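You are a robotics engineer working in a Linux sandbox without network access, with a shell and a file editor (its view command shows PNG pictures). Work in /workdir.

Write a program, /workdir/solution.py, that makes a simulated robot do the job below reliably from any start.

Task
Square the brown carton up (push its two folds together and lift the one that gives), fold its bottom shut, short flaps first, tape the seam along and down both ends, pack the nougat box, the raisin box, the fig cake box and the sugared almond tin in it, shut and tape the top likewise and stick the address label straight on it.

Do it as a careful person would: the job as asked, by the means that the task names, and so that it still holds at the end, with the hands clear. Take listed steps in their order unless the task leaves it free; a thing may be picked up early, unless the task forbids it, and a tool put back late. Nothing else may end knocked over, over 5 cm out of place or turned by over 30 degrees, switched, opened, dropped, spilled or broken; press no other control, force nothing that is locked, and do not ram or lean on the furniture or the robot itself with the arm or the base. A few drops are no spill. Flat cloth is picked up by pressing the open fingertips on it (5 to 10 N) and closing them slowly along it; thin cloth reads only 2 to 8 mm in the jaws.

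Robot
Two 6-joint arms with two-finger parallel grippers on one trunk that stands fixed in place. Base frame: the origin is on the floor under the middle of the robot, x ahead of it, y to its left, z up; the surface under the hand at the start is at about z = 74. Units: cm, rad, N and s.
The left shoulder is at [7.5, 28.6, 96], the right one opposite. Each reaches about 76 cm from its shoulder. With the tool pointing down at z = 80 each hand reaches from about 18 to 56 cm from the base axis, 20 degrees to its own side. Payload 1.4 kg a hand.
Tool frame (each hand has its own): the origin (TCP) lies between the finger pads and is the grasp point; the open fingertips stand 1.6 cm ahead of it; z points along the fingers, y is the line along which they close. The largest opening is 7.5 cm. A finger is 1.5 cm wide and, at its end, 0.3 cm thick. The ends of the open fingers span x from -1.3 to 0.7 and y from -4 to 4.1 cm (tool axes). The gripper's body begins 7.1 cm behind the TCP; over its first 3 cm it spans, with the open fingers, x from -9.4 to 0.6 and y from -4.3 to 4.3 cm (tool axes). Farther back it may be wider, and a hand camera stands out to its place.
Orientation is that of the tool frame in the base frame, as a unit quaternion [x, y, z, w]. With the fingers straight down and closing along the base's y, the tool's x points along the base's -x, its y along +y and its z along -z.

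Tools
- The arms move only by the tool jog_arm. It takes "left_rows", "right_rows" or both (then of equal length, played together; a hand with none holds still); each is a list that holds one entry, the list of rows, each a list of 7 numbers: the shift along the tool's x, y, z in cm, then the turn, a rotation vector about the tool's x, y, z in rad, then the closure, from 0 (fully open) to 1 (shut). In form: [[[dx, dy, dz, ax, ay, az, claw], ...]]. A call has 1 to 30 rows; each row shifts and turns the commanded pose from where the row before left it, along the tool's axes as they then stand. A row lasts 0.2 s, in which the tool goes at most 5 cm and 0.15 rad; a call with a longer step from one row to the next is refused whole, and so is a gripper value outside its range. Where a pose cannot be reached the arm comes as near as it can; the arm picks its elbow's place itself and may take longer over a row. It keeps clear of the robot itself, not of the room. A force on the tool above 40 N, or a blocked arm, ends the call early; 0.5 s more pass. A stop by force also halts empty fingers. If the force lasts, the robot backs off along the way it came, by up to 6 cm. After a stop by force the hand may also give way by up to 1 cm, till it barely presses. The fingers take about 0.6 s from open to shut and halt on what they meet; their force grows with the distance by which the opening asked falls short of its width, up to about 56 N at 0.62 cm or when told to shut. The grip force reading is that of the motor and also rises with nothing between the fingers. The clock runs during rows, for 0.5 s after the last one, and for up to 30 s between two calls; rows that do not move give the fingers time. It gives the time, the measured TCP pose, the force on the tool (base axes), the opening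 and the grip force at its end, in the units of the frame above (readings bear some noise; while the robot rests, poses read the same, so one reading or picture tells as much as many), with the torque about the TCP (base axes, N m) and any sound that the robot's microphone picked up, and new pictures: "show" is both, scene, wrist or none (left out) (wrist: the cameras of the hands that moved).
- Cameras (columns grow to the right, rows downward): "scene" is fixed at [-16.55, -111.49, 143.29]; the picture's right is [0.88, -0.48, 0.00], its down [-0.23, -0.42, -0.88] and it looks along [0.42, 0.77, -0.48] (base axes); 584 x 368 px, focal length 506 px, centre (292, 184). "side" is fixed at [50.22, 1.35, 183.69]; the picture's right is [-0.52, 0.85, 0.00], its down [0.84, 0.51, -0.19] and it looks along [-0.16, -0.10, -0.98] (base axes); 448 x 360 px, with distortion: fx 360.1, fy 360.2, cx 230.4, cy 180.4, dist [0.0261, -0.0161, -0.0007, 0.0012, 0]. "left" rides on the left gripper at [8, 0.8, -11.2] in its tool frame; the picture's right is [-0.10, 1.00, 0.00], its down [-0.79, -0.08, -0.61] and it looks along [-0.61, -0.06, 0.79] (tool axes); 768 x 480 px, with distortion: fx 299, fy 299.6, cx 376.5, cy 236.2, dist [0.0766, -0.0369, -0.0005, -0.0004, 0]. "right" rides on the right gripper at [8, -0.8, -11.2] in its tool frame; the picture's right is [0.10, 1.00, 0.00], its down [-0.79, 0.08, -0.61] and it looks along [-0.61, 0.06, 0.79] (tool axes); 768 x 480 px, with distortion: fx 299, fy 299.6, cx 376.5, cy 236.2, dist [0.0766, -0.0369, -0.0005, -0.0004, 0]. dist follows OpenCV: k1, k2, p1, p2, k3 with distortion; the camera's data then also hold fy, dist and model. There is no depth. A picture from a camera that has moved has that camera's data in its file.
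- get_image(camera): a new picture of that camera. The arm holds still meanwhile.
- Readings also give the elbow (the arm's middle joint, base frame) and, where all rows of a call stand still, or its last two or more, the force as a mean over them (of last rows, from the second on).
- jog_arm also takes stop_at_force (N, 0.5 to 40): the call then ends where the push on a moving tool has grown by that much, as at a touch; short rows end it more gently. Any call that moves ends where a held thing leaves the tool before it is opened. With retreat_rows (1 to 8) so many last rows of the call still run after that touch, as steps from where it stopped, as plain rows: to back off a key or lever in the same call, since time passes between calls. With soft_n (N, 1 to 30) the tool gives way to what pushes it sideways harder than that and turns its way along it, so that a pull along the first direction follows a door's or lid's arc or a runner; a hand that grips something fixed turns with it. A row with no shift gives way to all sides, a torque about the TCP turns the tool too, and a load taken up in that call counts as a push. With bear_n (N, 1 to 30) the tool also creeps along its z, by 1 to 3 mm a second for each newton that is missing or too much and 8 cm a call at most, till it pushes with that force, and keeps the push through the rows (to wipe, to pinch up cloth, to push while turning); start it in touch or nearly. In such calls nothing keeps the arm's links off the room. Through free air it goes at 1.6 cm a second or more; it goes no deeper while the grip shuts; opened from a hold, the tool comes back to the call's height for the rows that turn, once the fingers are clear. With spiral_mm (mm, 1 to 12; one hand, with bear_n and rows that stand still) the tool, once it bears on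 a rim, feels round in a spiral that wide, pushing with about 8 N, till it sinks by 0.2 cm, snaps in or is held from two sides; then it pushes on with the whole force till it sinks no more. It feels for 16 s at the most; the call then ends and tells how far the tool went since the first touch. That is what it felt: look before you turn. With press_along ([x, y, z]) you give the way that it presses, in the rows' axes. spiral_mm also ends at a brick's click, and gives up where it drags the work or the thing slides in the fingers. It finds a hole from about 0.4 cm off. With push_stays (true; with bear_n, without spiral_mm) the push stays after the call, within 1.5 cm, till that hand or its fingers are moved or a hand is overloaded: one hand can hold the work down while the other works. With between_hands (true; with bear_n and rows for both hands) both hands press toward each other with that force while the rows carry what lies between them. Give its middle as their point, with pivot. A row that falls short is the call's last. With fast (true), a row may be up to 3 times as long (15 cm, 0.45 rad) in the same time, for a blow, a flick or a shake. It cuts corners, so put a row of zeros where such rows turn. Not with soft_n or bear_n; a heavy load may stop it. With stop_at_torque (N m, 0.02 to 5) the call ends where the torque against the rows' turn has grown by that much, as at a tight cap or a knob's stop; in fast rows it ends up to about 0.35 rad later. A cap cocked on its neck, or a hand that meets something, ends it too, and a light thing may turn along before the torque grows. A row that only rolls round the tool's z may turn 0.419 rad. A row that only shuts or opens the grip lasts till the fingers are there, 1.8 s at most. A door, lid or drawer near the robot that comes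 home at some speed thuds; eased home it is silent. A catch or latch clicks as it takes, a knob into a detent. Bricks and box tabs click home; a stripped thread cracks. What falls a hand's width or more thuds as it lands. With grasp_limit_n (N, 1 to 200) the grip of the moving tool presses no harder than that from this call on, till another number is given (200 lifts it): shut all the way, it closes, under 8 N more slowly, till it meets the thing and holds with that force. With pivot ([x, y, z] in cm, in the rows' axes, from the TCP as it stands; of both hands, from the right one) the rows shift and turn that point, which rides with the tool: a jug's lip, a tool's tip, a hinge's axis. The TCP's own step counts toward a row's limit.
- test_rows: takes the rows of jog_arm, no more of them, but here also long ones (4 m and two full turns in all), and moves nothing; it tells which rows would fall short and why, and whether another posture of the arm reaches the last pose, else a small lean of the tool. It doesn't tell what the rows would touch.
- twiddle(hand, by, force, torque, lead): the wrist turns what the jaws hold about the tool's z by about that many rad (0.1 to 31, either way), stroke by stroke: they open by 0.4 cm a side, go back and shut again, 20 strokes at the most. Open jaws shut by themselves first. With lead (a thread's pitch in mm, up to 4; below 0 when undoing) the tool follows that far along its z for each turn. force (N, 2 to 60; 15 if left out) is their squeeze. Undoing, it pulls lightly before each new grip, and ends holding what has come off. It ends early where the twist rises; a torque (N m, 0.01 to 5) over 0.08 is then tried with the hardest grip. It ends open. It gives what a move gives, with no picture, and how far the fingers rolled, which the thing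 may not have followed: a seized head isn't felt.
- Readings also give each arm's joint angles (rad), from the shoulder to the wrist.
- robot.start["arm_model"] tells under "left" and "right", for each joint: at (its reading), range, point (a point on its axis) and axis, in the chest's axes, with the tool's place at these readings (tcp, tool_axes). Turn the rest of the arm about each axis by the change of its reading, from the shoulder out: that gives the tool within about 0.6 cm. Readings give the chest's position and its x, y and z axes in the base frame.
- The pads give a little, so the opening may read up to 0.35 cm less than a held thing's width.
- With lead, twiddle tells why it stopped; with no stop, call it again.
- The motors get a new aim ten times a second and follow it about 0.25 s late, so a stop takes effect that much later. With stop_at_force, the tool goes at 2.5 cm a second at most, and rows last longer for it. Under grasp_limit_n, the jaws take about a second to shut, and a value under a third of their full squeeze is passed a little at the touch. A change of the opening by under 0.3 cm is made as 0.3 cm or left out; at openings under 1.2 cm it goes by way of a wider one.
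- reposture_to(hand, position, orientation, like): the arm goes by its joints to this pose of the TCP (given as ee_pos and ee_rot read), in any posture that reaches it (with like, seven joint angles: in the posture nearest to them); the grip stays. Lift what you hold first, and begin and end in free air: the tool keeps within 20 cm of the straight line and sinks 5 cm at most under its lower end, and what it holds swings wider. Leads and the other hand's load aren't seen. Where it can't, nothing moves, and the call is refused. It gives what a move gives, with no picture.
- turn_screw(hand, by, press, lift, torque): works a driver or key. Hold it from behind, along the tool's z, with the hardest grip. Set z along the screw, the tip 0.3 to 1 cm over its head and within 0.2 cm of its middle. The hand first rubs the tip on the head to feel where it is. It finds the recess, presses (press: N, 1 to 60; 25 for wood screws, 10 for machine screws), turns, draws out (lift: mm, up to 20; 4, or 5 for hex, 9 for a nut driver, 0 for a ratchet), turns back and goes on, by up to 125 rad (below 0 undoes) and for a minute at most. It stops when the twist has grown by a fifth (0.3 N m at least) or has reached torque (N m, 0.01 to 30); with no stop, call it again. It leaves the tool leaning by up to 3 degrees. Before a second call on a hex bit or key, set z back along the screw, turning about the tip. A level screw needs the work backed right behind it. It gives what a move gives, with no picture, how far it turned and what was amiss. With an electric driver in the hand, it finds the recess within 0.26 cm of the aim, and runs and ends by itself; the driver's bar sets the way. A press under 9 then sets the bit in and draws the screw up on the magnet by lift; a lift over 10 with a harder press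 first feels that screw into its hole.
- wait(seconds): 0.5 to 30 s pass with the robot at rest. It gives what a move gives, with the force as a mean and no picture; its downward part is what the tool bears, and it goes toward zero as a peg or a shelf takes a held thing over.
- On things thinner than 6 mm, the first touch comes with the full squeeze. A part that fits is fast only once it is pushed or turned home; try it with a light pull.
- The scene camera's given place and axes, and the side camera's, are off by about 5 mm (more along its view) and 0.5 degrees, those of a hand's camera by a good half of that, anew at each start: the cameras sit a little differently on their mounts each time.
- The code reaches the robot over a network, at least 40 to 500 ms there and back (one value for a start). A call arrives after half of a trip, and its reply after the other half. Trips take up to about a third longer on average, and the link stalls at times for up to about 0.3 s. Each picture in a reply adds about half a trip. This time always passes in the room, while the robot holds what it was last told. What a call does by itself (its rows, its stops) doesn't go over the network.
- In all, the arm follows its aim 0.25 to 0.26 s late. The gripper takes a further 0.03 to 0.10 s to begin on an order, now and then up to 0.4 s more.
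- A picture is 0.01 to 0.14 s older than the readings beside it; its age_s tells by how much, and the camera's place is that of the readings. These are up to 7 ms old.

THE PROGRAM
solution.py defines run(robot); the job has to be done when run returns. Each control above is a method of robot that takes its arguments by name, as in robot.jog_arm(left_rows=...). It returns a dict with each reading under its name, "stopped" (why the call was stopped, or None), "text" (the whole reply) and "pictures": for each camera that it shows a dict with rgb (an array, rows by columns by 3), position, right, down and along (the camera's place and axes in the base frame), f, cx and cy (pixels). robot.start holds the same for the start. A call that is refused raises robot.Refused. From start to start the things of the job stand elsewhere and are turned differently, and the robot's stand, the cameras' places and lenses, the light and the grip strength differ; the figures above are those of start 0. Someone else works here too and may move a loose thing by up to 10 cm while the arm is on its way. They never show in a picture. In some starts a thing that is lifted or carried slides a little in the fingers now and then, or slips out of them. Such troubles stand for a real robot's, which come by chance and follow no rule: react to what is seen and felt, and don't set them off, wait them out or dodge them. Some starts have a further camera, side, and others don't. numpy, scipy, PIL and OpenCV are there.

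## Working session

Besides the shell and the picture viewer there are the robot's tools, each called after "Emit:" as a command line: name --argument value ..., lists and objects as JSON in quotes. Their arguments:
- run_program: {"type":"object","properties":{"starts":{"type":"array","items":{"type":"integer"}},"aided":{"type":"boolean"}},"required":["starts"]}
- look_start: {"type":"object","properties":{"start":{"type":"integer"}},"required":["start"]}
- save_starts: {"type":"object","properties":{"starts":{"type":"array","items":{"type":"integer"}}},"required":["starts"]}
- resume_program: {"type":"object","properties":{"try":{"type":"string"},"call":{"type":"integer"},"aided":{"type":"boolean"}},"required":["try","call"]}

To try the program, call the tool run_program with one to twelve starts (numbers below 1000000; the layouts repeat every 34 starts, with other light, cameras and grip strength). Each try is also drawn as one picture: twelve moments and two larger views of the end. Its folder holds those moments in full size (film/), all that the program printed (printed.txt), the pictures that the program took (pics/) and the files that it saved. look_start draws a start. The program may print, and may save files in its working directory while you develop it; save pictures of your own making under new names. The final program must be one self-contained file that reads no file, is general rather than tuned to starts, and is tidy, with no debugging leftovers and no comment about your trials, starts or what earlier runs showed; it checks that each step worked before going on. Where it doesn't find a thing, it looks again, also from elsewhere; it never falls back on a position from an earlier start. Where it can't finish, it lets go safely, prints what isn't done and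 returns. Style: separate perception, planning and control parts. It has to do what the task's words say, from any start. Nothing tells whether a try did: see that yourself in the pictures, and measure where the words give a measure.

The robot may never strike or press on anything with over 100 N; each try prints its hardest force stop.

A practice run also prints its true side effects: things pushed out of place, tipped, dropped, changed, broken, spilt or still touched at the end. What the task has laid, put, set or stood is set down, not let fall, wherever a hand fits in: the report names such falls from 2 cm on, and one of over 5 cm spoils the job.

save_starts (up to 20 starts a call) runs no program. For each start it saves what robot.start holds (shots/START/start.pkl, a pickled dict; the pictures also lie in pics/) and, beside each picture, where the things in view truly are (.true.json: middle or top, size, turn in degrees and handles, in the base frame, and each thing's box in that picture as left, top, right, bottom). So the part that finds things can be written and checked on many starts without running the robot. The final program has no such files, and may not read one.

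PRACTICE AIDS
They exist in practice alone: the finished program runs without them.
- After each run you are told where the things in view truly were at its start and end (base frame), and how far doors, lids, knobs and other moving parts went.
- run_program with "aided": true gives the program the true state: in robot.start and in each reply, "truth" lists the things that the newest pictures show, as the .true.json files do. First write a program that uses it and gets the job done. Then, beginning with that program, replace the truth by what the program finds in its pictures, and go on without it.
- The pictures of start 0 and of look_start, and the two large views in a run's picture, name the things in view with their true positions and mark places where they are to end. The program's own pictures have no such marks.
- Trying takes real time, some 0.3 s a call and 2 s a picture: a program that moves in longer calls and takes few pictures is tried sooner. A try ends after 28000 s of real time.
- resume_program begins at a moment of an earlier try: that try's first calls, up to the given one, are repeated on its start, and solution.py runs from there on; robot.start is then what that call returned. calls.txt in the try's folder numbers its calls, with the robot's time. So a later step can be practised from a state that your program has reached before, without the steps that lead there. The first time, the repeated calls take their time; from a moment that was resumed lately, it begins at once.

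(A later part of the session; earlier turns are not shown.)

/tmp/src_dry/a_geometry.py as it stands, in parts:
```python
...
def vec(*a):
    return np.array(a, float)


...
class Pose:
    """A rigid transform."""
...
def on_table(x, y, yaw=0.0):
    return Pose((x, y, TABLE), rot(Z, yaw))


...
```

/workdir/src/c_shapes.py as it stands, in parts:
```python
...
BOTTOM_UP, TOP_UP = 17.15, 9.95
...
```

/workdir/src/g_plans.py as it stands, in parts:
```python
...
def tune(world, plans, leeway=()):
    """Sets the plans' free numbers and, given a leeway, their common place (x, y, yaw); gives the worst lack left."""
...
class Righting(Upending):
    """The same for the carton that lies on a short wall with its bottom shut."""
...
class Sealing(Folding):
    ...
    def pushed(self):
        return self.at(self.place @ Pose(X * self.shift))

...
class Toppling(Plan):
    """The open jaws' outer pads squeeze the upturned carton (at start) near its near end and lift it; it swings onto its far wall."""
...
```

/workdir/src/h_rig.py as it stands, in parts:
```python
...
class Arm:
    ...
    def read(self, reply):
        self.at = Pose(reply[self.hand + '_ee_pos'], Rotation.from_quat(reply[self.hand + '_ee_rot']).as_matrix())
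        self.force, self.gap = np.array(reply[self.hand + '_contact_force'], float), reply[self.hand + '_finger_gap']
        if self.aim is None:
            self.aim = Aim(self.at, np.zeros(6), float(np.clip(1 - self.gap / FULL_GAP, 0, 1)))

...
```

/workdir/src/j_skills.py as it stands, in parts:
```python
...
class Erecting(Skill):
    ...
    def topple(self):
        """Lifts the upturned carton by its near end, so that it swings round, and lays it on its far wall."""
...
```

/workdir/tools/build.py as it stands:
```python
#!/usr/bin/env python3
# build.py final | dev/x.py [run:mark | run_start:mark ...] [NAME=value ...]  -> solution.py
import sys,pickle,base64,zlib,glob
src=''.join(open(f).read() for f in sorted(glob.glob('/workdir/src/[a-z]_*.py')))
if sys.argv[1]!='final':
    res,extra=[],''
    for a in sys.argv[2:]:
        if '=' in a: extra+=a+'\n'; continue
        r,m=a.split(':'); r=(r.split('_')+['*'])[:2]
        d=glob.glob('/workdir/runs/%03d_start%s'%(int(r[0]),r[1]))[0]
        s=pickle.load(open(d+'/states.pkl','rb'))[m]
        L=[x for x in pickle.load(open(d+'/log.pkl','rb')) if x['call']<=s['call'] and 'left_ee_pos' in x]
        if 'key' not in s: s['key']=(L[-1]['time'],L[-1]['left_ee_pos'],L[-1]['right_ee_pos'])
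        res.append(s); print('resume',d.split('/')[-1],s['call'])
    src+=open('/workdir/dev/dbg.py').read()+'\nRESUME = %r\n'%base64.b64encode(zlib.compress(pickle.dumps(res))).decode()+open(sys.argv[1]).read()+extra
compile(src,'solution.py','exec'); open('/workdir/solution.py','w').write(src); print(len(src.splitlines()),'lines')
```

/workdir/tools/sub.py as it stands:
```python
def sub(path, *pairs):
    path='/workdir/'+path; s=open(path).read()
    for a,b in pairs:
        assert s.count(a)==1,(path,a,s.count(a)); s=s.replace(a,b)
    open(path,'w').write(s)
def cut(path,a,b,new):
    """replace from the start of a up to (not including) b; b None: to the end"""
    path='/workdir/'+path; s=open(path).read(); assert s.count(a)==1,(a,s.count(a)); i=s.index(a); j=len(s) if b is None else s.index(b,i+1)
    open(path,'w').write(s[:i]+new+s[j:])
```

```bash
cd /workdir && python3 - <<'E'
exec(open('tools/sub.py').read())
sub('dev/x_job.py',
("""    try:
        for i,""","""        if int(since) <= 12:
            S.topple = Toppling(on_table(51, -4, 0), start=S.seal[BOTTOM_UP].pushed.place @ Pose(X)); tune(job.world, [S.topple], vec(5, 6, 10))
            S.right = Righting(on_table(44, -4, 10), start=S.topple.place); tune(job.world, [S.right], vec(5, 6, 10))
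    try:
        for i,"""))
E
cat dev/dbg.py; python3 tools/build.py dev/x_job.py 109:10 STOP=None PATIENCE=2 REPLAN=1
```

```text
# ---- development only
import json, pickle, time, base64, zlib, re, sys, traceback
np.set_printoptions(precision=1, suppress=True, linewidth=200)
NOW = [0]
LOG, TRUTH, STATES, CALLS, T0 = [], {}, {}, [0], time.time()
TRACE = open('trace.txt', 'w')
def tidy(s): return re.sub(r'(?<=\d)\.(?=[ \]])', '', re.sub(r'\[ +', '[', re.sub(' +', ' ', s)))
def say(*a, loud=False):
    s = tidy('#%d ' % CALLS[0] + ' '.join('%.2f' % v if isinstance(v, float) else str(v) for v in a))
    TRACE.write(s + '\n'); TRACE.flush()
    if loud: print(s)
def _truths(reply):
    for t in reply.get('truth') or []:
        TRUTH[t['name'].replace('brown carton ', '').replace('brown carton', 'front wall')] = dict(t, call=CALLS[0])
def _where():
    f, o = sys._getframe(2), []
    while f and len(o) < 3:
        if not isinstance(f.f_locals.get('self'), Rig) and f.f_code.co_name[0] not in '<_': o.append('%s:%d' % (f.f_code.co_name, f.f_lineno))
        f = f.f_back
    return ' '.join(o)
_call = Rig.call
def _dcall(self, name, **args):
    r = _call(self, name, **args); CALLS[0] += 1; _truths(r); NOW[0] = r.get('time', NOW[0])
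    LOG.append(dict({k: v for k, v in r.items() if k not in ('pictures', 'text')}, call=CALLS[0], name=name, args=args, where=_where(), real=time.time() - T0,
                    err={h: a.error for h, a in self.arms.items()}, flaws={h: self.world.belief[h].copy() for h in HANDS}))
    for k, v in r.items():
        if 'out of reach' in k: say('!!', k[:5], str(v)[:110], _where(), loud=True)
    if r.get('stopped'): say('!!', r['stopped'][:110], _where(), loud=True)
    if r.get('heard'): say('heard', r['heard'])
    for c, p in (r.get('pictures') or {}).items():
        cv2.imwrite('c%03d_%s.png' % (CALLS[0], c), p['rgb'][:, :, ::-1])
        json.dump({k: np.asarray(v).tolist() for k, v in p.items() if k != 'rgb'}, open('c%03d_%s.json' % (CALLS[0], c), 'w'))
    return r
Rig.call = _dcall
_jog = Rig.jog
def _djog(self, *a):
    try: _jog(self, *a)
    finally: LOG[-1]['err'] = {h: a.error for h, a in self.arms.items()}
Rig.jog = _djog
_init = Rig.__init__
def _dinit(self, robot, world):
    if robot.start['time'] < 0.5: return _init(self, robot, world)
    self.robot, self.world, self.heard, self.arms = robot, world, '', {hand: Arm(hand) for hand in HANDS}
Rig.__init__ = _dinit
def true_state():
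    """middle pose (z toward the top), shear, top flaps, bottom flaps of the newest truth; None if too few parts"""
    T = {k: v for k, v in TRUTH.items() if v['call'] >= CALLS[0] - 3}
    th = next((T[k]['now'] for k in ('left wall', 'right wall') if k in T), None)
    if th is None: return None
    cs = cos_sin; d = vec(-cs(th)[0], cs(th)[1], 0); n = vec(cs(th)[1], cs(th)[0], 0); a, b = [], []
    for w, (c, out) in {'front': (vec(0, -7.5, 0), -Y), 'back': (vec(0, -7.5, 0) + 15 * d, Y), 'left': (vec(11, -7.5, 0) + 7.5 * d, n), 'right': (vec(-11, -7.5, 0) + 7.5 * d, -n)}.items():
        if w + ' wall' in T: a.append(c); b.append(T[w + ' wall']['centre'])
        for end, sg in (('bottom', -1), ('top', 1)):
            t = T.get('%s %s flap' % (w, end))
            if t: co, si = cs(t['now']); a.append(c + Z * sg * ((4.8 if w in ('front', 'back') else 4.4) + 3.75 * co) - out * 3.75 * si); b.append(t['centre'])
    if len(a) < 4: return None
    a, b = np.array(a), np.array(b, float); R = Rotation.align_vectors(b - b.mean(0), a - a.mean(0))[0].as_matrix(); K = Pose(b.mean(0) - R @ a.mean(0), R)
    fl = lambda end: np.array([T.get('%s %s flap' % (w, end), {}).get('now', np.nan) for w in ('left', 'back', 'right', 'front')])
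    return K @ Pose((-7.5 * cs(th)[0], -7.5 + 7.5 * cs(th)[1], 0)), 90 - th, fl('top'), fl('bottom')
def true_text(name='carton'):
    if name != 'carton':
        t = TRUTH.get({'gun': 'red tape gun', 'feeder': 'address label', 'label': 'address label'}.get(name, name))
        return '' if not t or t['call'] < CALLS[0] - 14 else 'TRUE %s y%s t%s' % (np.array(t['centre']), t.get('yaw'), t.get('tilt'))
    st = true_state()
    if not st: return ''
    M, sh, top, bot = st; up = M.R[2, 2]
    if abs(up) > 0.9: return 'TRUE %s yaw %.0f sh %.0f up%s low%s' % (M.p, M.yaw, sh * np.sign(up), *[f.round() for f in ((top, bot) if up > 0 else (bot[[0, 3, 2, 1]], top[[0, 3, 2, 1]]))])
    return 'TRUE %s z-axis %.0f/%.0f sh %.0f T%s B%s' % (M.p, heading(M.R[:, 2]), math.degrees(math.asin(up)), sh, top.round(), bot.round())
#FLAT
def _flat(v):
    if isinstance(v, partial): return ('PARTIAL', _flat(v.func), _flat(list(v.args)), _flat(v.keywords))
    if callable(v) and hasattr(v, '__qualname__'): return ('NAME', v.__qualname__)
    if type(v).__name__ in globals() and hasattr(v, '__dict__'): return ('OBJ', type(v).__name__, _flat({k: x for k, x in vars(v).items() if k not in ('robot', 'rig', 'world', 'eyes', 'last', 'skills')}))
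    if isinstance(v, dict): return {k: _flat(x) for k, x in v.items()}
    if isinstance(v, list): return [_flat(x) for x in v]
    if v is BOX or v is DRUM: return ('NAME', 'BOX' if v is BOX else 'DRUM')
    if isinstance(v, tuple): return ('TUPLE', [_flat(x) for x in v])
    return v
def _unflat(v):
    if isinstance(v, tuple) and v and isinstance(v[0], str):
        if v[0] == 'PARTIAL': return partial(_unflat(v[1]), *_unflat(v[2]), **_unflat(v[3]))
        if v[0] == 'NAME': return eval(v[1], globals())
        if v[0] == 'TUPLE': return tuple(_unflat(v[1]))
        if v[0] == 'OBJ': o = object.__new__(globals()[v[1]]); vars(o).update(_unflat(v[2])); return o
    if isinstance(v, dict): return {k: _unflat(x) for k, x in v.items()}
    if isinstance(v, list): return [_unflat(x) for x in v]
    return v
#FLAT
def _parts(job): return (job.world, job.rig, *job.skills)
def mark(job, name):
    STATES[name] = dict(call=CALLS[0], name=name, parts=[_flat(o)[2] for o in _parts(job)], truth=dict(TRUTH),
                        key=(NOW[0], job.rig.arms['left'].at.p, job.rig.arms['right'].at.p))
    pickle.dump(STATES, open('states.pkl', 'wb')); pickle.dump(LOG, open('log.pkl', 'wb'))
    say('== mark', name, 'sim %.0f real %.0f' % (next((r['time'] for r in LOG[::-1] if 'time' in r), 0), time.time() - T0))
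def restore(job):
    st = job.rig.robot.start
    if st['time'] < 0.5: return None
    s = min(pickle.loads(zlib.decompress(base64.b64decode(RESUME))), key=lambda s: abs(s['key'][0] - st['time']) + norm(np.array(s['key'][1]) - st['left_ee_pos']) + norm(np.array(s['key'][2]) - st['right_ee_pos']))
    for o, part in zip(_parts(job), s['parts']): vars(o).update(_unflat(part))
    for skill in job.skills: skill.schedule = job.skills[0].schedule
    job.rig.take(job.rig.robot.start); CALLS[0] = s['call']; NOW[0] = st['time']; TRUTH.update(s['truth'])
    return s['name']
_find, _update = World.find, World.update
def _dfind(self, views, name, *a, **k):
    t = time.time(); ok = _find(self, views, name, *a, **k)
    say('find', name, self.belief[name] if ok else 'NONE', true_text(name), '%.0fs' % (time.time() - t)); return ok
def _dupdate(self, views, name, guesses=()):
    t = time.time(); before = self.belief[name].copy()
    pickle.dump(_flat([self, name, list(guesses), [(v.name, getattr(v, 'tool', None), v.arms, v.cast, v.call) for v in views]]), open('fit%03d.pkl' % CALLS[0], 'wb'))
    fit = _update(self, views, name, guesses)
    say('see', name, ''.join(v.name[0] for v in views), before, '->', *((self.belief[name], '%.0f %.2f' % fit.support(name)) if fit else ('NONE',)), true_text(name),
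        *['%s %s %.0f %.2f' % (n, self.belief[n] * (1, 1, 1, 57, 57, 57), *fit.support(n)) for n in self.held if fit and n in fit.numbers], '%.0fs' % (time.time() - t))
    return fit
World.find, World.update = _dfind, _dupdate
_view = Rig.view
def _dview(self, *a):
    v = _view(self, *a); v.call = CALLS[0]; return v
Rig.view = _dview
_check = check
def check(condition, trouble):
    if not condition: say('TROUBLE', trouble, _where(), true_text(), loud=True)
    _check(condition, trouble)
resume 109_start38 335
2866 lines
```

Emit:
resume_program --try "runs/109_start38" --call 335 --aided true

```text
start 38: the program ran to its end; ended at 1414 s after 547 calls; force stops 0; side effects: pc carton back top is still touched; pc gun is still touched; picture: runs/110_start38/film.png
truly, at the start (base frame, cm): brown carton middle [43.4, -6.1, 74.2], turned -66.0 degrees; nougat box middle [40.1, 35.7, 75.2], turned -11.0 degrees; brown carton inside top [39.5, -7.8, 81.8], turned -66.0 degrees; raisin box middle [33.5, 25.7, 75.8], turned 76.0 degrees; fig cake box middle [38.0, 13.7, 75.5], turned -26.0 degrees; sugared almond tin middle [50.4, 13.6, 76.9], turned -109.0 degrees; address label middle [59.6, 22.3, 81.5], turned -100.0 degrees; brown carton left bottom flap middle [34.4, -6.2, 74.8], turned to 0.0 degrees (shut 90.0, open 0.0); brown carton front bottom flap middle [35.5, -9.6, 74.2], turned to 0.0 degrees (shut 90.0, open 0.0); brown carton left wall middle [42.0, -2.9, 74.8], turned to 2.0 degrees (shut 90.0, open 0.0); brown carton left top flap middle [49.5, 0.4, 74.8], turned to 0.0 degrees (shut 90.0, open 0.0); brown carton back bottom flap middle [41.5, -23.3, 75.1], turned to 0.0 degrees (shut 90.0, open 0.0); brown carton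 front top flap middle [51.3, -2.7, 74.2], turned to 0.0 degrees (shut 90.0, open 0.0); brown carton back wall middle [49.4, -19.9, 75.1], turned to 178.0 degrees (shut 90.0, open 0.0); brown carton right bottom flap middle [43.2, -26.4, 74.4], turned to -0.0 degrees (shut 90.0, open 0.0); brown carton right wall middle [50.8, -23.1, 74.4], turned to 2.0 degrees (shut 90.0, open 0.0)
truly, at the end (base frame, cm): brown carton middle [46.4, -5.0, 79.0], turned -3.0 degrees; raisin box middle [50.8, -10.7, 76.5], turned 179.0 degrees; address label middle [59.6, 22.3, 81.5], turned -100.0 degrees; brown carton left top flap middle [38.7, -12.3, 83.4], turned to 90.0 degrees (shut 90.0, open 0.0); brown carton left wall middle [34.9, -12.1, 79.0], turned to 89.6 degrees (shut 90.0, open 0.0); red tape gun middle [48.3, -13.9, 99.6], turned 4.0 degrees; brown carton front top flap middle [46.2, -8.8, 83.9], turned to 87.9 degrees (shut 90.0, open 0.0); brown carton back top flap middle [45.9, -16.5, 83.8], turned to 90.3 degrees (shut 90.0, open 0.0); brown carton back wall middle [45.7, -20.3, 79.0], turned to 90.4 degrees (shut 90.0, open 0.0); label feeder middle [62.2, 21.8, 77.7], turned -100.0 degrees; leaflet middle [83.2, -22.9, 87.3], turned -89.0 degrees
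truly, parts that move: brown carton left bottom flap turns from 90 (shut) to 0 (open) degrees: 0 at the start, -1 to 134.9 on the way, 89.7 at the end; brown carton front bottom flap turns from 90 (shut) to 0 (open) degrees: 0 at the start, -4.8 to 90.3 on the way, 90 at the end; brown carton left wall turns from 90 (shut) to 0 (open) degrees: 2 at the start, 2 to 135 on the way, 89.6 at the end; brown carton left top flap turns from 90 (shut) to 0 (open) degrees: 0 at the start, -1 to 109.8 on the way, 90 at the end; brown carton back bottom flap turns from 90 (shut) to 0 (open) degrees: 0 at the start, -6.1 to 90.3 on the way, 89.9 at the end; brown carton front top flap turns from 90 (shut) to 0 (open) degrees: 0 at the start, -14.8 to 87.9 on the way, 87.9 at the end; brown carton back wall turns from 90 (shut) to 0 (open) degrees: 178 at the start, 45 to 178 on the way, 90.4 at the end; brown carton right bottom flap turns from 90 (shut) to 0 (open) degrees: -0 at the start, -1.3 to 122 on the way, 89.7 at the end
#568 TROUBLE something is in the way lower:2414 pack:2466 insist:2096 TRUE [42.4 -1.8 79 ] yaw -124 sh 0 up[1 -1 0 -0] low[90 90 90 90]
#837 !! left row 5 (row 5: the arm would meet the other arm; short by 1.2 cm and 0.035 rad) lay_far_half:2561 tape:2520 insist:2096
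#837 TROUBLE a hand fell short of its goal lay_far_half:2561 tape:2520 insist:2096 TRUE [46 -12.7 79 ] yaw 177 sh 0 up[90 90 90 88] low[nan nan nan nan]
#838 !! left row 1 (row 1: the arm would meet the other arm; short by 1.4 cm and 0.017 rad) back_off:2118 insist:2100 run:2858
#866 !! right row 1 (row 1: the arm can't take that pose from this posture; short by 0.7 cm and 0.0 rad) roll:2482 lay_leg:2532 lay_far_leg:2544
#882 !! right row 2 (row 2: the arm would meet the other arm; short by 0.5 cm and 0.017 rad) roll:2482 lay_seam:2551 lay_far_half:2560
#882 TROUBLE a hand fell short of its goal roll:2482 lay_seam:2551 lay_far_half:2560 TRUE [46 -12.7 79 ] yaw 177 sh 0 up[90 90 90 88] low[nan nan nan nan]
#882 END 24 tape the top SystemError('out of patience') run:2858 insist:2100 _dback:2835
```

```bash
cd /workdir; ls runs | tail -2
```

```text
109_start38
110_start38
```

```bash
cd /workdir; cut -c1-230 runs/110_start38/trace.txt | grep -v "heard" | head -130
```

```text
#335 == mark 10 sim 0 real 424
#335 >> tape the bottom
#340 see gun rss [55.4 -50.5 22.7] -> [55.4 -50.6 22.6] 76 0.75 TRUE [52.8 -52.3 76.9] y23.0 t0 0s
#355 see carton lrss [42.8 -13 -2.4 -1.4 91.5 50.6 85 50.8] -> [42.9 -13 -2.2 -1.3 86.9 50.8 87.1 49.4] 123 0.81 TRUE [42.9 -12.7 86.4] yaw -2 sh -0 up[87 50 87 50] low[nan nan -0 nan] gun [0.3 0.2 -0.1 -0.5 -1.3 0.9] 47 0.57 0s
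#376 see carton lrss [42.4 -13 -2.2 -1.3 90 88 90 88 ] -> [42.6 -12.8 -1.4 -1 90 87.4 89.9 86.7] 91 0.82 TRUE [42.7 -12.5 86.4] yaw -1 sh -0 up[90 89 90 90] low[nan 0 -0 2] gun [0.4 0.2 -0.1 -0.9 -1.5 1.1] 42 0.59 0s
#387 see carton lrss [42.6 -12.8 -1.4 -1 90 88 90 88 ] -> [42.6 -12.8 -1.4 -1 89.9 88.2 89.6 86.6] 109 0.83 TRUE [42.7 -12.5 86.4] yaw -1 sh -0 up[90 90 90 90] low[nan 1 -0 2] gun [0.5 0.2 -0.3 -0.7 -1.6 0.8] 35 0.59 0s
#406 see carton lss [50.7 -13 -1.4 -1 90 88 90 88 ] -> [51.3 -12.9 0.6 -1.2 89.9 88.8 90.1 90.2] 100 0.83 TRUE [51.4 -12.4 86.4] yaw 1 sh -0 up[90 90 90 90] low[nan 1 -0 nan] 0s
#423 see carton lss [52 -12.9 0.6 -1.2 89.9 88.8 90.1 90.2] -> [52.2 -13.2 3.4 -1.3 89.9 89.2 90.1 87.4] 105 0.79 TRUE [52.3 -12.8 86.4] yaw 4 sh -0 up[90 90 90 90] low[nan -2 -0 nan] 0s
#423 == mark 11 sim 697 real 581
#423 >> put the tape gun back
#430 == mark 12 sim 712 real 599
#430 >> lay it on its end
#436 see carton lrss [52.2 -13.2 3.4 -1.3 89.9 89.2 90.1 87.4] -> [52.2 -13.3 3.5 -1 89.9 88.7 89.9 88.4] 136 0.81 TRUE [52.3 -12.9 86.4] yaw 4 sh -0 up[90 90 90 90] low[nan -2 -0 1] 0s
#452 see carton lrss [51.1 -1.9 0.1] -> [50.3 -1.7 -0.2] 117 0.82 TRUE [50.3 -1.3 85.4] z-axis -179/-0 sh 0 T[1 1 -0 -1] B[90 90 90 90] 0s
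#452 == mark 13 sim 749 real 636
#452 >> stand it top up
#458 see carton lrss [50.3 -1.7 -0.2] -> [50.3 -1.7 0.2] 121 0.85 TRUE [50.3 -1.3 85.4] z-axis -179/-0 sh 0 T[1 1 -0 -1] B[nan 90 nan 90] 0s
#482 see carton lrss [44 -4 10 0 0 0 0 0] -> [43 -4.2 7.1 -0.7 0.1 -0.7 1.9 -1.4] 124 0.85 TRUE [43.2 -3.7 79 ] yaw -172 sh 0 up[1 -1 0 -1] low[nan 90 nan 90] 0s
#482 == mark 14 sim 804 real 704
#482 >> pack the nougat box
#487 see carton rss [43 -4.2 7.1 -0.7 0.1 -0.7 1.9 -1.4] -> [43 -4.1 7.3 -0.5 0.7 -1 2.1 -0.5] 110 0.86 TRUE [43.2 -3.7 79 ] yaw -172 sh 0 up[1 -1 0 -1] low[90 nan nan 90] 0s
#504 see nougat box lss [40.7 35.8 -11.1] -> [40.3 35.8 -11.5] 36 0.77 TRUE [40.1 35.7 75.2] y-11.0 t0 0s
#516 see carton lss [42.4 -2.5 55.8 -0.5 0.7 -1 2.1 -0.5] -> [42.1 -2.4 56.3 0.2 -0 2.2 2 -0.4] 77 0.83 TRUE [42.4 -1.8 79 ] yaw -124 sh 0 up[1 -1 0 -0] low[90 90 nan nan] nougat box [-0.5 0 -0.1 -0 2.2 -0.3] 28 0.84 0s
#528 == mark 15 sim 879 real 774
#528 >> pack the fig cake box
#532 see fig cake box lss [35 46 0] -> [35.3 46.2 -0.2] 33 0.88 TRUE [35.1 46 75.5] y0.0 t0 0s
#550 see fig cake box lss [40 34 0] -> [39.9 34.2 0.1] 31 0.85 TRUE [39.8 34.4 75.5] y1.0 t0 0s
#561 see carton lss [42.1 -2.4 56.3 0.2 0 2.2 2 -0.4] -> [42.1 -2.5 56.2 -0.2 -0.6 2.2 2.8 -1.2] 92 0.83 TRUE [42.4 -1.8 79 ] yaw -124 sh 0 up[1 -1 0 -0] low[90 90 nan nan] fig cake box [-0.4 -0.1 0.3 0.2 -1.7 -0.5] 9 0.33 0s
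#568 TROUBLE something is in the way lower:2414 pack:2466 insist:2096 TRUE [42.4 -1.8 79 ] yaw -124 sh 0 up[1 -1 0 -0] low[90 90 90 90]
#568 RETRY after None
#575 see carton rss [42.1 -2.5 56.2 -0.2 -0.6 2.2 2.8 -1.2] -> [42.2 -2.3 56.2 -0.1 1.1 2.1 3.4 0.7] 104 0.77 TRUE [42.4 -1.8 79 ] yaw -124 sh 0 up[1 -1 0 -0] low[90 90 nan 90] 0s
#579 see carton lss [42.2 -2.3 56.2 -0.1 1.1 2.1 3.4 0.7] -> [42.1 -2.4 56.2 -0.2 0.1 2.2 2.8 -0.4] 95 0.81 TRUE [42.4 -1.8 79 ] yaw -124 sh 0 up[1 -1 0 -0] low[90 90 nan 90] fig cake box [-0.9 0 1.6 0.1 -10.5 -0.6] 20 0.79 0s
#589 == mark 16 sim 971 real 876
#589 >> pack the raisin box
#593 see raisin box lss [33.7 25.6 75.8] -> [33.5 25.6 75.7] 34 0.85 TRUE [33.5 25.7 75.8] y76.0 t0 0s
#606 see carton lss [42.1 -2.4 56.2 -0.2 0.1 2.2 2.8 -0.4] -> [41.8 -2.1 57.2 0.6 -1.7 1 0.7 -0.5] 91 0.78 TRUE [42 -1.5 79 ] yaw -123 sh 0 up[1 -1 0 -1] low[nan 90 90 nan] raisin box [0.2 0 -0.1 -0 -0.3 0.2] 21 0.91 0s
#619 == mark 17 sim 1019 real 930
#619 >> pack the sugared almond tin
#623 see sugared almond tin lss [44 45 0] -> [44.1 45.1 0 ] 12 0.45 TRUE [43.7 45.2 76.9] y-19.0 t0 1s
#636 see carton lss [41.8 -2.1 57.2 0.6 -1.7 1 0.7 -0.5] -> [41.6 -2 57.3 1 -0.1 -0.2 -0 0.1] 84 0.80 TRUE [41.7 -1.3 79 ] yaw -123 sh 0 up[1 -1 0 -1] low[nan 90 90 nan] sugared almond tin [-0 0.1 -0.2 0 -0.3 0 ] 10 0.66 0s
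#648 == mark 18 sim 1065 real 981
#648 >> crease one short top flap
#652 see carton lss [41.6 -2 57.3 1 -0.1 -0.2 -0 0.1] -> [41.7 -2.1 58 0.6 -0.2 0.2 1.5 -0.4] 75 0.75 TRUE [41.9 -1.5 79 ] yaw -121 sh 0 up[1 -1 0 -1] low[90 90 90 90] 0s
#663 == mark 19 sim 1092 real 1016
#663 >> crease the other short top flap
#667 see carton lss [41.7 -2.1 58 0.6 -0.2 0.2 28 -0.4] -> [41.6 -2 59.1 -1.1 -1 1 25.8 -0.4] 86 0.78 TRUE [41.8 -1.6 79 ] yaw -121 sh 0 up[25 -1 0 -1] low[nan 90 90 90] 0s
#675 == mark 20 sim 1113 real 1046
#675 >> fold the short top flaps
#681 see carton lrss [41.6 -2 59.1 -1.1 28 1 25.8 -0.4] -> [41.8 -2.1 58.3 0.2 27 1.3 24.5 0.3] 127 0.78 TRUE [41.8 -1.6 79 ] yaw -122 sh 0 up[25 -1 26 -1] low[nan nan 90 nan] 0s
#702 see carton lrss [41.6 -2 59.1 0.2 70 1.3 70 0.3] -> [40.8 -1.1 59.5 0.2 65.1 0.6 61.9 0.8] 130 0.80 TRUE [40.8 -0.6 79 ] yaw -120 sh 0 up[64 -1 65 -1] low[nan nan 90 nan] 0s
#702 == mark 21 sim 1147 real 1087
#702 >> bend one long top flap in
#707 see carton rss [40.8 -1.1 59.5 0.2 65.1 0.6 61.9 0.8] -> [40.8 -1.1 59.7 0.3 65.1 -0.3 62.2 0.2] 101 0.76 TRUE [40.8 -0.6 79 ] yaw -120 sh 0 up[64 -1 65 -1] low[nan 90 90 90] 0s
#734 see carton rss [41.6 -3.2 63.5 0.3 86 37 86 0.2] -> [42 -3.1 63.6 0.1 83 35.3 84.5 0.2] 102 0.77 TRUE [42.1 -2.5 79 ] yaw -116 sh 0 up[86 -1 85 36] low[nan 90 90 nan] 0s
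#734 == mark 22 sim 1200 real 1164
#734 >> bend the other long top flap in
#739 see carton rss [42 -3.1 63.6 0.1 83 35.3 84.5 0.2] -> [42 -3.1 63.7 -0.3 84.5 36.1 84.6 -0.7] 114 0.81 TRUE [42 -2.5 79 ] yaw -116 sh 0 up[86 -1 85 36] low[nan 90 90 90] 0s
#759 see carton rss [46.1 -12.5 -4.3 -0.3 86 36.1 86 37 ] -> [46 -13.2 -2.8 -0.6 83.9 36.8 84.4 37.4] 118 0.88 TRUE [46.1 -12.7 79 ] yaw 177 sh 0 up[86 36 86 36] low[90 90 90 90] 0s
#759 == mark 23 sim 1240 real 1221
#759 >> fold the long top flaps
#765 see carton lrss [46 -13.2 -2.8 -0.6 83.9 36.8 84.4 37.4] -> [46 -13.2 -2.9 -0.5 83.8 36.3 84.4 37.1] 128 0.85 TRUE [46.1 -12.7 79 ] yaw 177 sh 0 up[86 36 86 36] low[90 90 90 90] 0s
#788 see carton lrss [46.1 -12.5 -4.3 -0.5 83.8 51 84.4 51 ] -> [45.9 -13.2 -3.8 -0.5 83.8 48.5 84.5 51.9] 122 0.86 TRUE [46.1 -12.7 79 ] yaw 177 sh 0 up[87 51 87 47] low[nan 90 90 90] 0s
#788 == mark 24 sim 1279 real 1270
#788 >> tape the top
#793 see gun rss [55.4 -50.6 22.6] -> [56.4 -50.6 22.6] 76 0.75 TRUE [53.8 -52.2 76.9] y23.0 t0 0s
#810 see carton lrss [45.9 -13.2 -3.9 -0.5 83.8 48.5 84.5 51.9] -> [46 -13.1 -3.2 -0.1 85.3 48.3 85.1 50.7] 121 0.82 TRUE [46.1 -12.7 79 ] yaw 177 sh 0 up[87 51 87 47] low[90 90 nan 90] gun [0.1 0.1 -0.2 0.1 0.3 0.7] 41 0.56 0s
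#830 see carton lrss [45.8 -13.1 -3.2 -0.1 90 88 90 88 ] -> [46 -13.1 -3.3 0.1 90 85.9 89.9 85.3] 96 0.83 TRUE [46 -12.6 79 ] yaw 177 sh 0 up[90 90 90 86] low[90 nan nan 90] gun [0.2 0.1 -0.2 -0.5 0.1 0.9] 40 0.60 0s
#837 !! left row 5 (row 5: the arm would meet the other arm; short by 1.2 cm and 0.035 rad) lay_far_half:2561 tape:2520 insist:2096
#837 TROUBLE a hand fell short of its goal lay_far_half:2561 tape:2520 insist:2096 TRUE [46 -12.7 79 ] yaw 177 sh 0 up[90 90 90 88] low[nan nan nan nan]
#837 RETRY after None
#838 !! left row 1 (row 1: the arm would meet the other arm; short by 1.4 cm and 0.017 rad) back_off:2118 insist:2100 run:2858
#847 see carton lss [46 -13.1 -3.3 0.1 90 85.9 89.9 85.3] -> [45.9 -13.2 -3.7 0 90 88.6 89.9 90.3] 103 0.88 TRUE [46 -12.7 79 ] yaw 177 sh 0 up[90 90 90 88] low[nan nan nan nan] 0s
#853 see carton lrss [45.9 -13.2 -3.7 0 90 88.6 89.9 90.3] -> [46 -13.2 -3.3 -0.1 89.8 89.1 89.7 90.7] 110 0.85 TRUE [46 -12.7 79 ] yaw 177 sh 0 up[90 90 90 88] low[nan nan nan nan] gun [0.1 0.2 -0.1 -0.8 0.2 1.1] 38 0.60 0s
#866 !! right row 1 (row 1: the arm can't take that pose from this posture; short by 0.7 cm and 0.0 rad) roll:2482 lay_leg:2532 lay_far_leg:2544
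#876 see carton lrss [46.1 -13.2 -3.3 -0.1 90 88 90 88 ] -> [46 -13.2 -3.2 0.3 90 87.7 90 89.7] 99 0.82 TRUE [46 -12.7 79 ] yaw 177 sh 0 up[90 90 90 88] low[nan nan nan nan] gun [0.2 0.2 -0.2 -1 -0 1.2] 29 0.56 0s
#882 !! right row 2 (row 2: the arm would meet the other arm; short by 0.5 cm and 0.017 rad) roll:2482 lay_seam:2551 lay_far_half:2560
#882 TROUBLE a hand fell short of its goal roll:2482 lay_seam:2551 lay_far_half:2560 TRUE [46 -12.7 79 ] yaw 177 sh 0 up[90 90 90 88] low[nan nan nan nan]
#882 RETRY after None
#882 END 24 tape the top SystemError('out of patience') run:2858 insist:2100 _dback:2835
#882 == mark end sim 1414 real 1484
```

View /workdir/runs/110_start38/film.png

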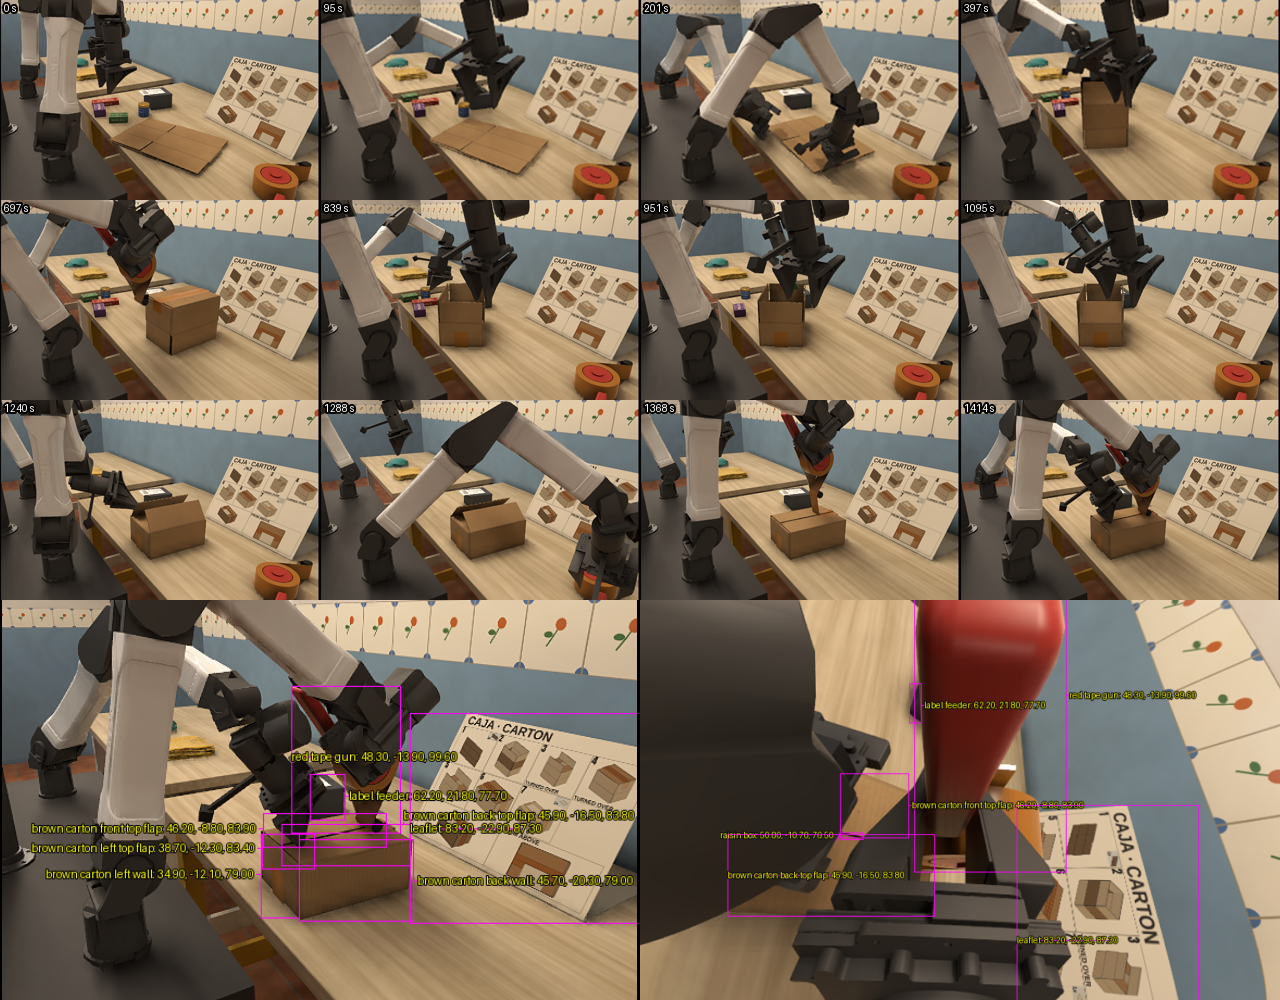

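```bash
cd /workdir; cat tools/calls.py; python3 tools/calls.py 110 829 838 lr | cut -c1-220; python3 tools/calls.py 110 561 570 l | cut -c1-200; python3 tools/tape.py 110 396 422 | cut -c1-170
```

```text
# calls.py run a b [hand]: the log between two calls
exec(open('/workdir/tools/vis.py').read())
d=rundir(*sys.argv[1].split('_')); L=log_of(d); hs=[h for h in HANDS if len(sys.argv)<5 or h[0] in sys.argv[4]]
np.set_printoptions(precision=1)
for r in L:
    if int(sys.argv[2])<=r['call']<=int(sys.argv[3]) and r['name']!='get_image':
        o=[]
        for h in hs:
            if h+'_rows' in r['args'] or len(hs)==1:
                t=tool_of(r,h); t=t.nudged(hand_slope(h,t)@r['flaws'][h])
                o.append('%s tip%s e%s F%s g%.1f'%(h[0],t@TIP-Z*74,r['err'][h],np.round(r[h+'_contact_force']).astype(int),r[h+'_finger_gap']))
        print(r['call'],' '.join(w for w in r['where'].split()[:2]),' '.join(o).replace('[ ','[').replace('  ',' ').replace('. ',' '),r.get('heard') or '')
831 roll:2481 lay_far_leg:2547 r tip[51.5 -11.4 27.6] e[0.2 -0  0 ] F[2 0 -4] g2.2 
832 roll:2482 lay_far_leg:2547 r tip[49.7 -11.3 28.4] e[-0.3 -0.1 -0.5] F[2 -1 -3] g2.2 
833 roll:2482 lay_far_leg:2547 r tip[49.5 -11.3 28.2] e[-0.3 -0.1 -0.4] F[3 -1 -4] g2.2 
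834 roll:2482 lay_seam:2551 r tip[49.4 -11.4 27.7] e[-1  0.1 -0.4] F[2 1 -1] g2.2 
835 roll:2482 lay_seam:2551 r tip[46.5 -11.3 28.1] e[-0.5 0 -0.4] F[2 -1 3] g2.2 rip
836 roll:2482 lay_seam:2551 r tip[44 -11.2 28.5] e[-0.8 0.1 -0.4] F[1 -2 4] g2.2 rip
837 lay_far_half:2561 tape:2520 l tip[39.7 -12.3 10.8] e[0 0 0.] F[-1 2 0] g6.0 
838 back_off:2118 insist:2100 l tip[39.7 -12.3 10.8] e[0 0 0.] F[-1 2 0] g6.0 
562 approach:2154 pack:2464 l tip[42.1 -5.5 24.5] e[0.1 -0.1 0.2] F[-3 2 -3] g4.8 
563 approach:2154 pack:2464 l tip[42.4 -5.6 25 ] e[-0.1 0 -0.3] F[-2 1 -2] g4.8 
564 approach:2154 pack:2464 l tip[42.3 -5.6 24.9] e[-0.1 0 -0.2] F[1 -1 -1] g4.8 
565 lower:2413 pack:2466 l tip[42.2 -5.5 21.5] e[0 -0.1 0.2] F[2 0 0] g4.8 
566 lower:2413 pack:2466 l tip[41.4 -5 13.9] e[-0 -0.1 0.1] F[-1 1 -2] g4.8 
567 lower:2413 pack:2466 l tip[40.7 -4.6 10.3] e[0.1 -0  0 ] F[-2 1 -2] g4.8 
568 lower:2413 pack:2466 l tip[40.1 -4  7.3] e[-1  0.4 -2 ] F[2 1 4] g4.8 
569 back_off:2118 insist:2100 l tip[40.1 -3.7 7.5] e[0 -0.3 0.4] F[0 0 -2] g4.8 
570 back_off:2119 insist:2100 l tip[40.1 -3.7 7.5] e[0 -0.2 0.3] F[0 0 -3] g4.8 
396 near_half c[42.8 -12.5] y-1 tip-0.1 roller[-13  0  -1.7] fl[90 90.] gun[0.1 0.4 -0.4] s42 F[-1 1 -5] l21.4 
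397 push_on c[43.6 -12.5] y-0 tip-0.2 roller[-13  0 -1.] fl[90 90.] gun[0.2 0.5 -0.5] s44 F[1 0 -3] l21.4 
398 push_on c[44.8 -12.6] y0 tip-0.2 roller[-13  -0.1 -1.7] fl[90 90.] gun[0.1 0.5 -0.4] s46 F[-1 0 -3] l21.4 
399 push_on c[46.2 -12.5] y0 tip-0.2 roller[-13 -0 -2.] fl[90 90.] gun[0.1 0.5 -0.5] s48 F[1 0 -3] l21.4 
400 push_on c[48.1 -12.4] y0 tip-0.2 roller[-13.1  0.1 -1.9] fl[90 90.] gun[0.2 0.6 -0.4] s51 F[-1 0 -4] l21.4 
401 push_on c[49.6 -12.5] y1 tip-0.2 roller[-13.1  0.1 -2.2] fl[90 90.] gun[0.2 0.5 -0.4] s53 F[-2 0 -2] l21.4 
402 push_on c[51.4 -12.4] y1 tip-0.1 roller[-13.1  0.1 -2.3] fl[90 90.] gun[0.2 0.6 -0.4] s55 F[-2 0 -4] l21.4 
403 _near_leg c[51.4 -12.4] y1 tip-0.1 roller[-13.1  0  -2.3] fl[90 90.] gun[0.2 0.6 -0.4] s55 F[-1 1 -4] l20.8 
407 _near_leg c[51.4 -12.4] y1 tip-0.1 roller[-13.1  0  -2.3] fl[90 90.] gun[0.2 0.6 -0.4] s55 F[-1 1 -4] l19.3 
408 _near_leg c[51.4 -12.4] y1 tip-0.1 roller[-13.1  0  -2.3] fl[90 90.] gun[0.2 0.6 -0.4] s55 F[-1 0 -4] l19.7 
409 _near_leg c[51.4 -12.4] y1 tip-0.1 roller[-13.1  0  -2.3] fl[90 90.] gun[0.2 0.6 -0.4] s55 F[-2 0 -3] l20.2 
410 _near_leg c[51.4 -12.9] y1 tip-0.0 roller[-13.1  0.5 -2.3] fl[90 90.] gun[0.2 0.6 -0.4] s55 F[0 0 -4] l17.0 
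411 lay_leg c[51.4 -12.9] y1 tip-0.0 roller[-13.9  0.3 -2.2] fl[90 90.] gun[0.3 0.7 -0.4] s55 F[-2 1 -5] l17.0 
412 lay_leg c[51.9 -12.9] y3 tip-0.1 roller[-13  0.3 -2.1] fl[90 90.] gun[0.1 0.7 -0.4] s55 F[-5 0 -4] l16.9 rip
413 lay_leg c[51.9 -12.9] y3 tip-0.1 roller[-12.9  0.4 -2.2] fl[90 90.] gun[0.1 0.6 -0.4] s55 F[-6 0 -6] l16.9 
414 lay_leg c[52.3 -12.8] y4 tip-0.1 roller[-12.9  0.9 -3.3] fl[90 90.] gun[0.1 0.7 -0.5] s56 F[-5 0 -2] l16.9 
415 lay_leg c[52.3 -12.8] y4 tip-0.2 roller[-12.9  0.9 -5.4] fl[90 90.] gun[0.1 0.7 -0.5] s55 F[-6 0 -2] l16.9 
416 _near_leg c[52.3 -12.8] y4 tip-0.2 roller[-12.8  0.8 -5.1] fl[90 90.] gun[0.1 0.7 -0.5] s44 F[-5 0 -4] l16.9 
417 _near_leg c[52.3 -12.8] y4 tip-0.2 roller[-12.8  0.8 -5.1] fl[90 90.] gun[-0.1 0.7 -0.5] s38 F[-6 0 -4] l16.9 snap
418 _near_leg c[52.3 -12.8] y4 tip-0.1 roller[-16.7  1  -5.4] fl[90 90.] gun[0.1 0.7 -0.4] s35 F[2 0 -4] l16.9 
419 _near_leg c[52.3 -12.8] y4 tip-0.2 roller[-16.7  1.1  1.8] fl[90 90.] gun[0  0.5 -0.5] s36 F[0 0 -5] l16.9 
420 _near_leg c[52.3 -12.8] y4 tip-0.1 roller[-16.7  1.1  1.8] fl[90 90.] gun[0.1 0.5 -0.4] s36 F[0 0 -5] l28.0 
```

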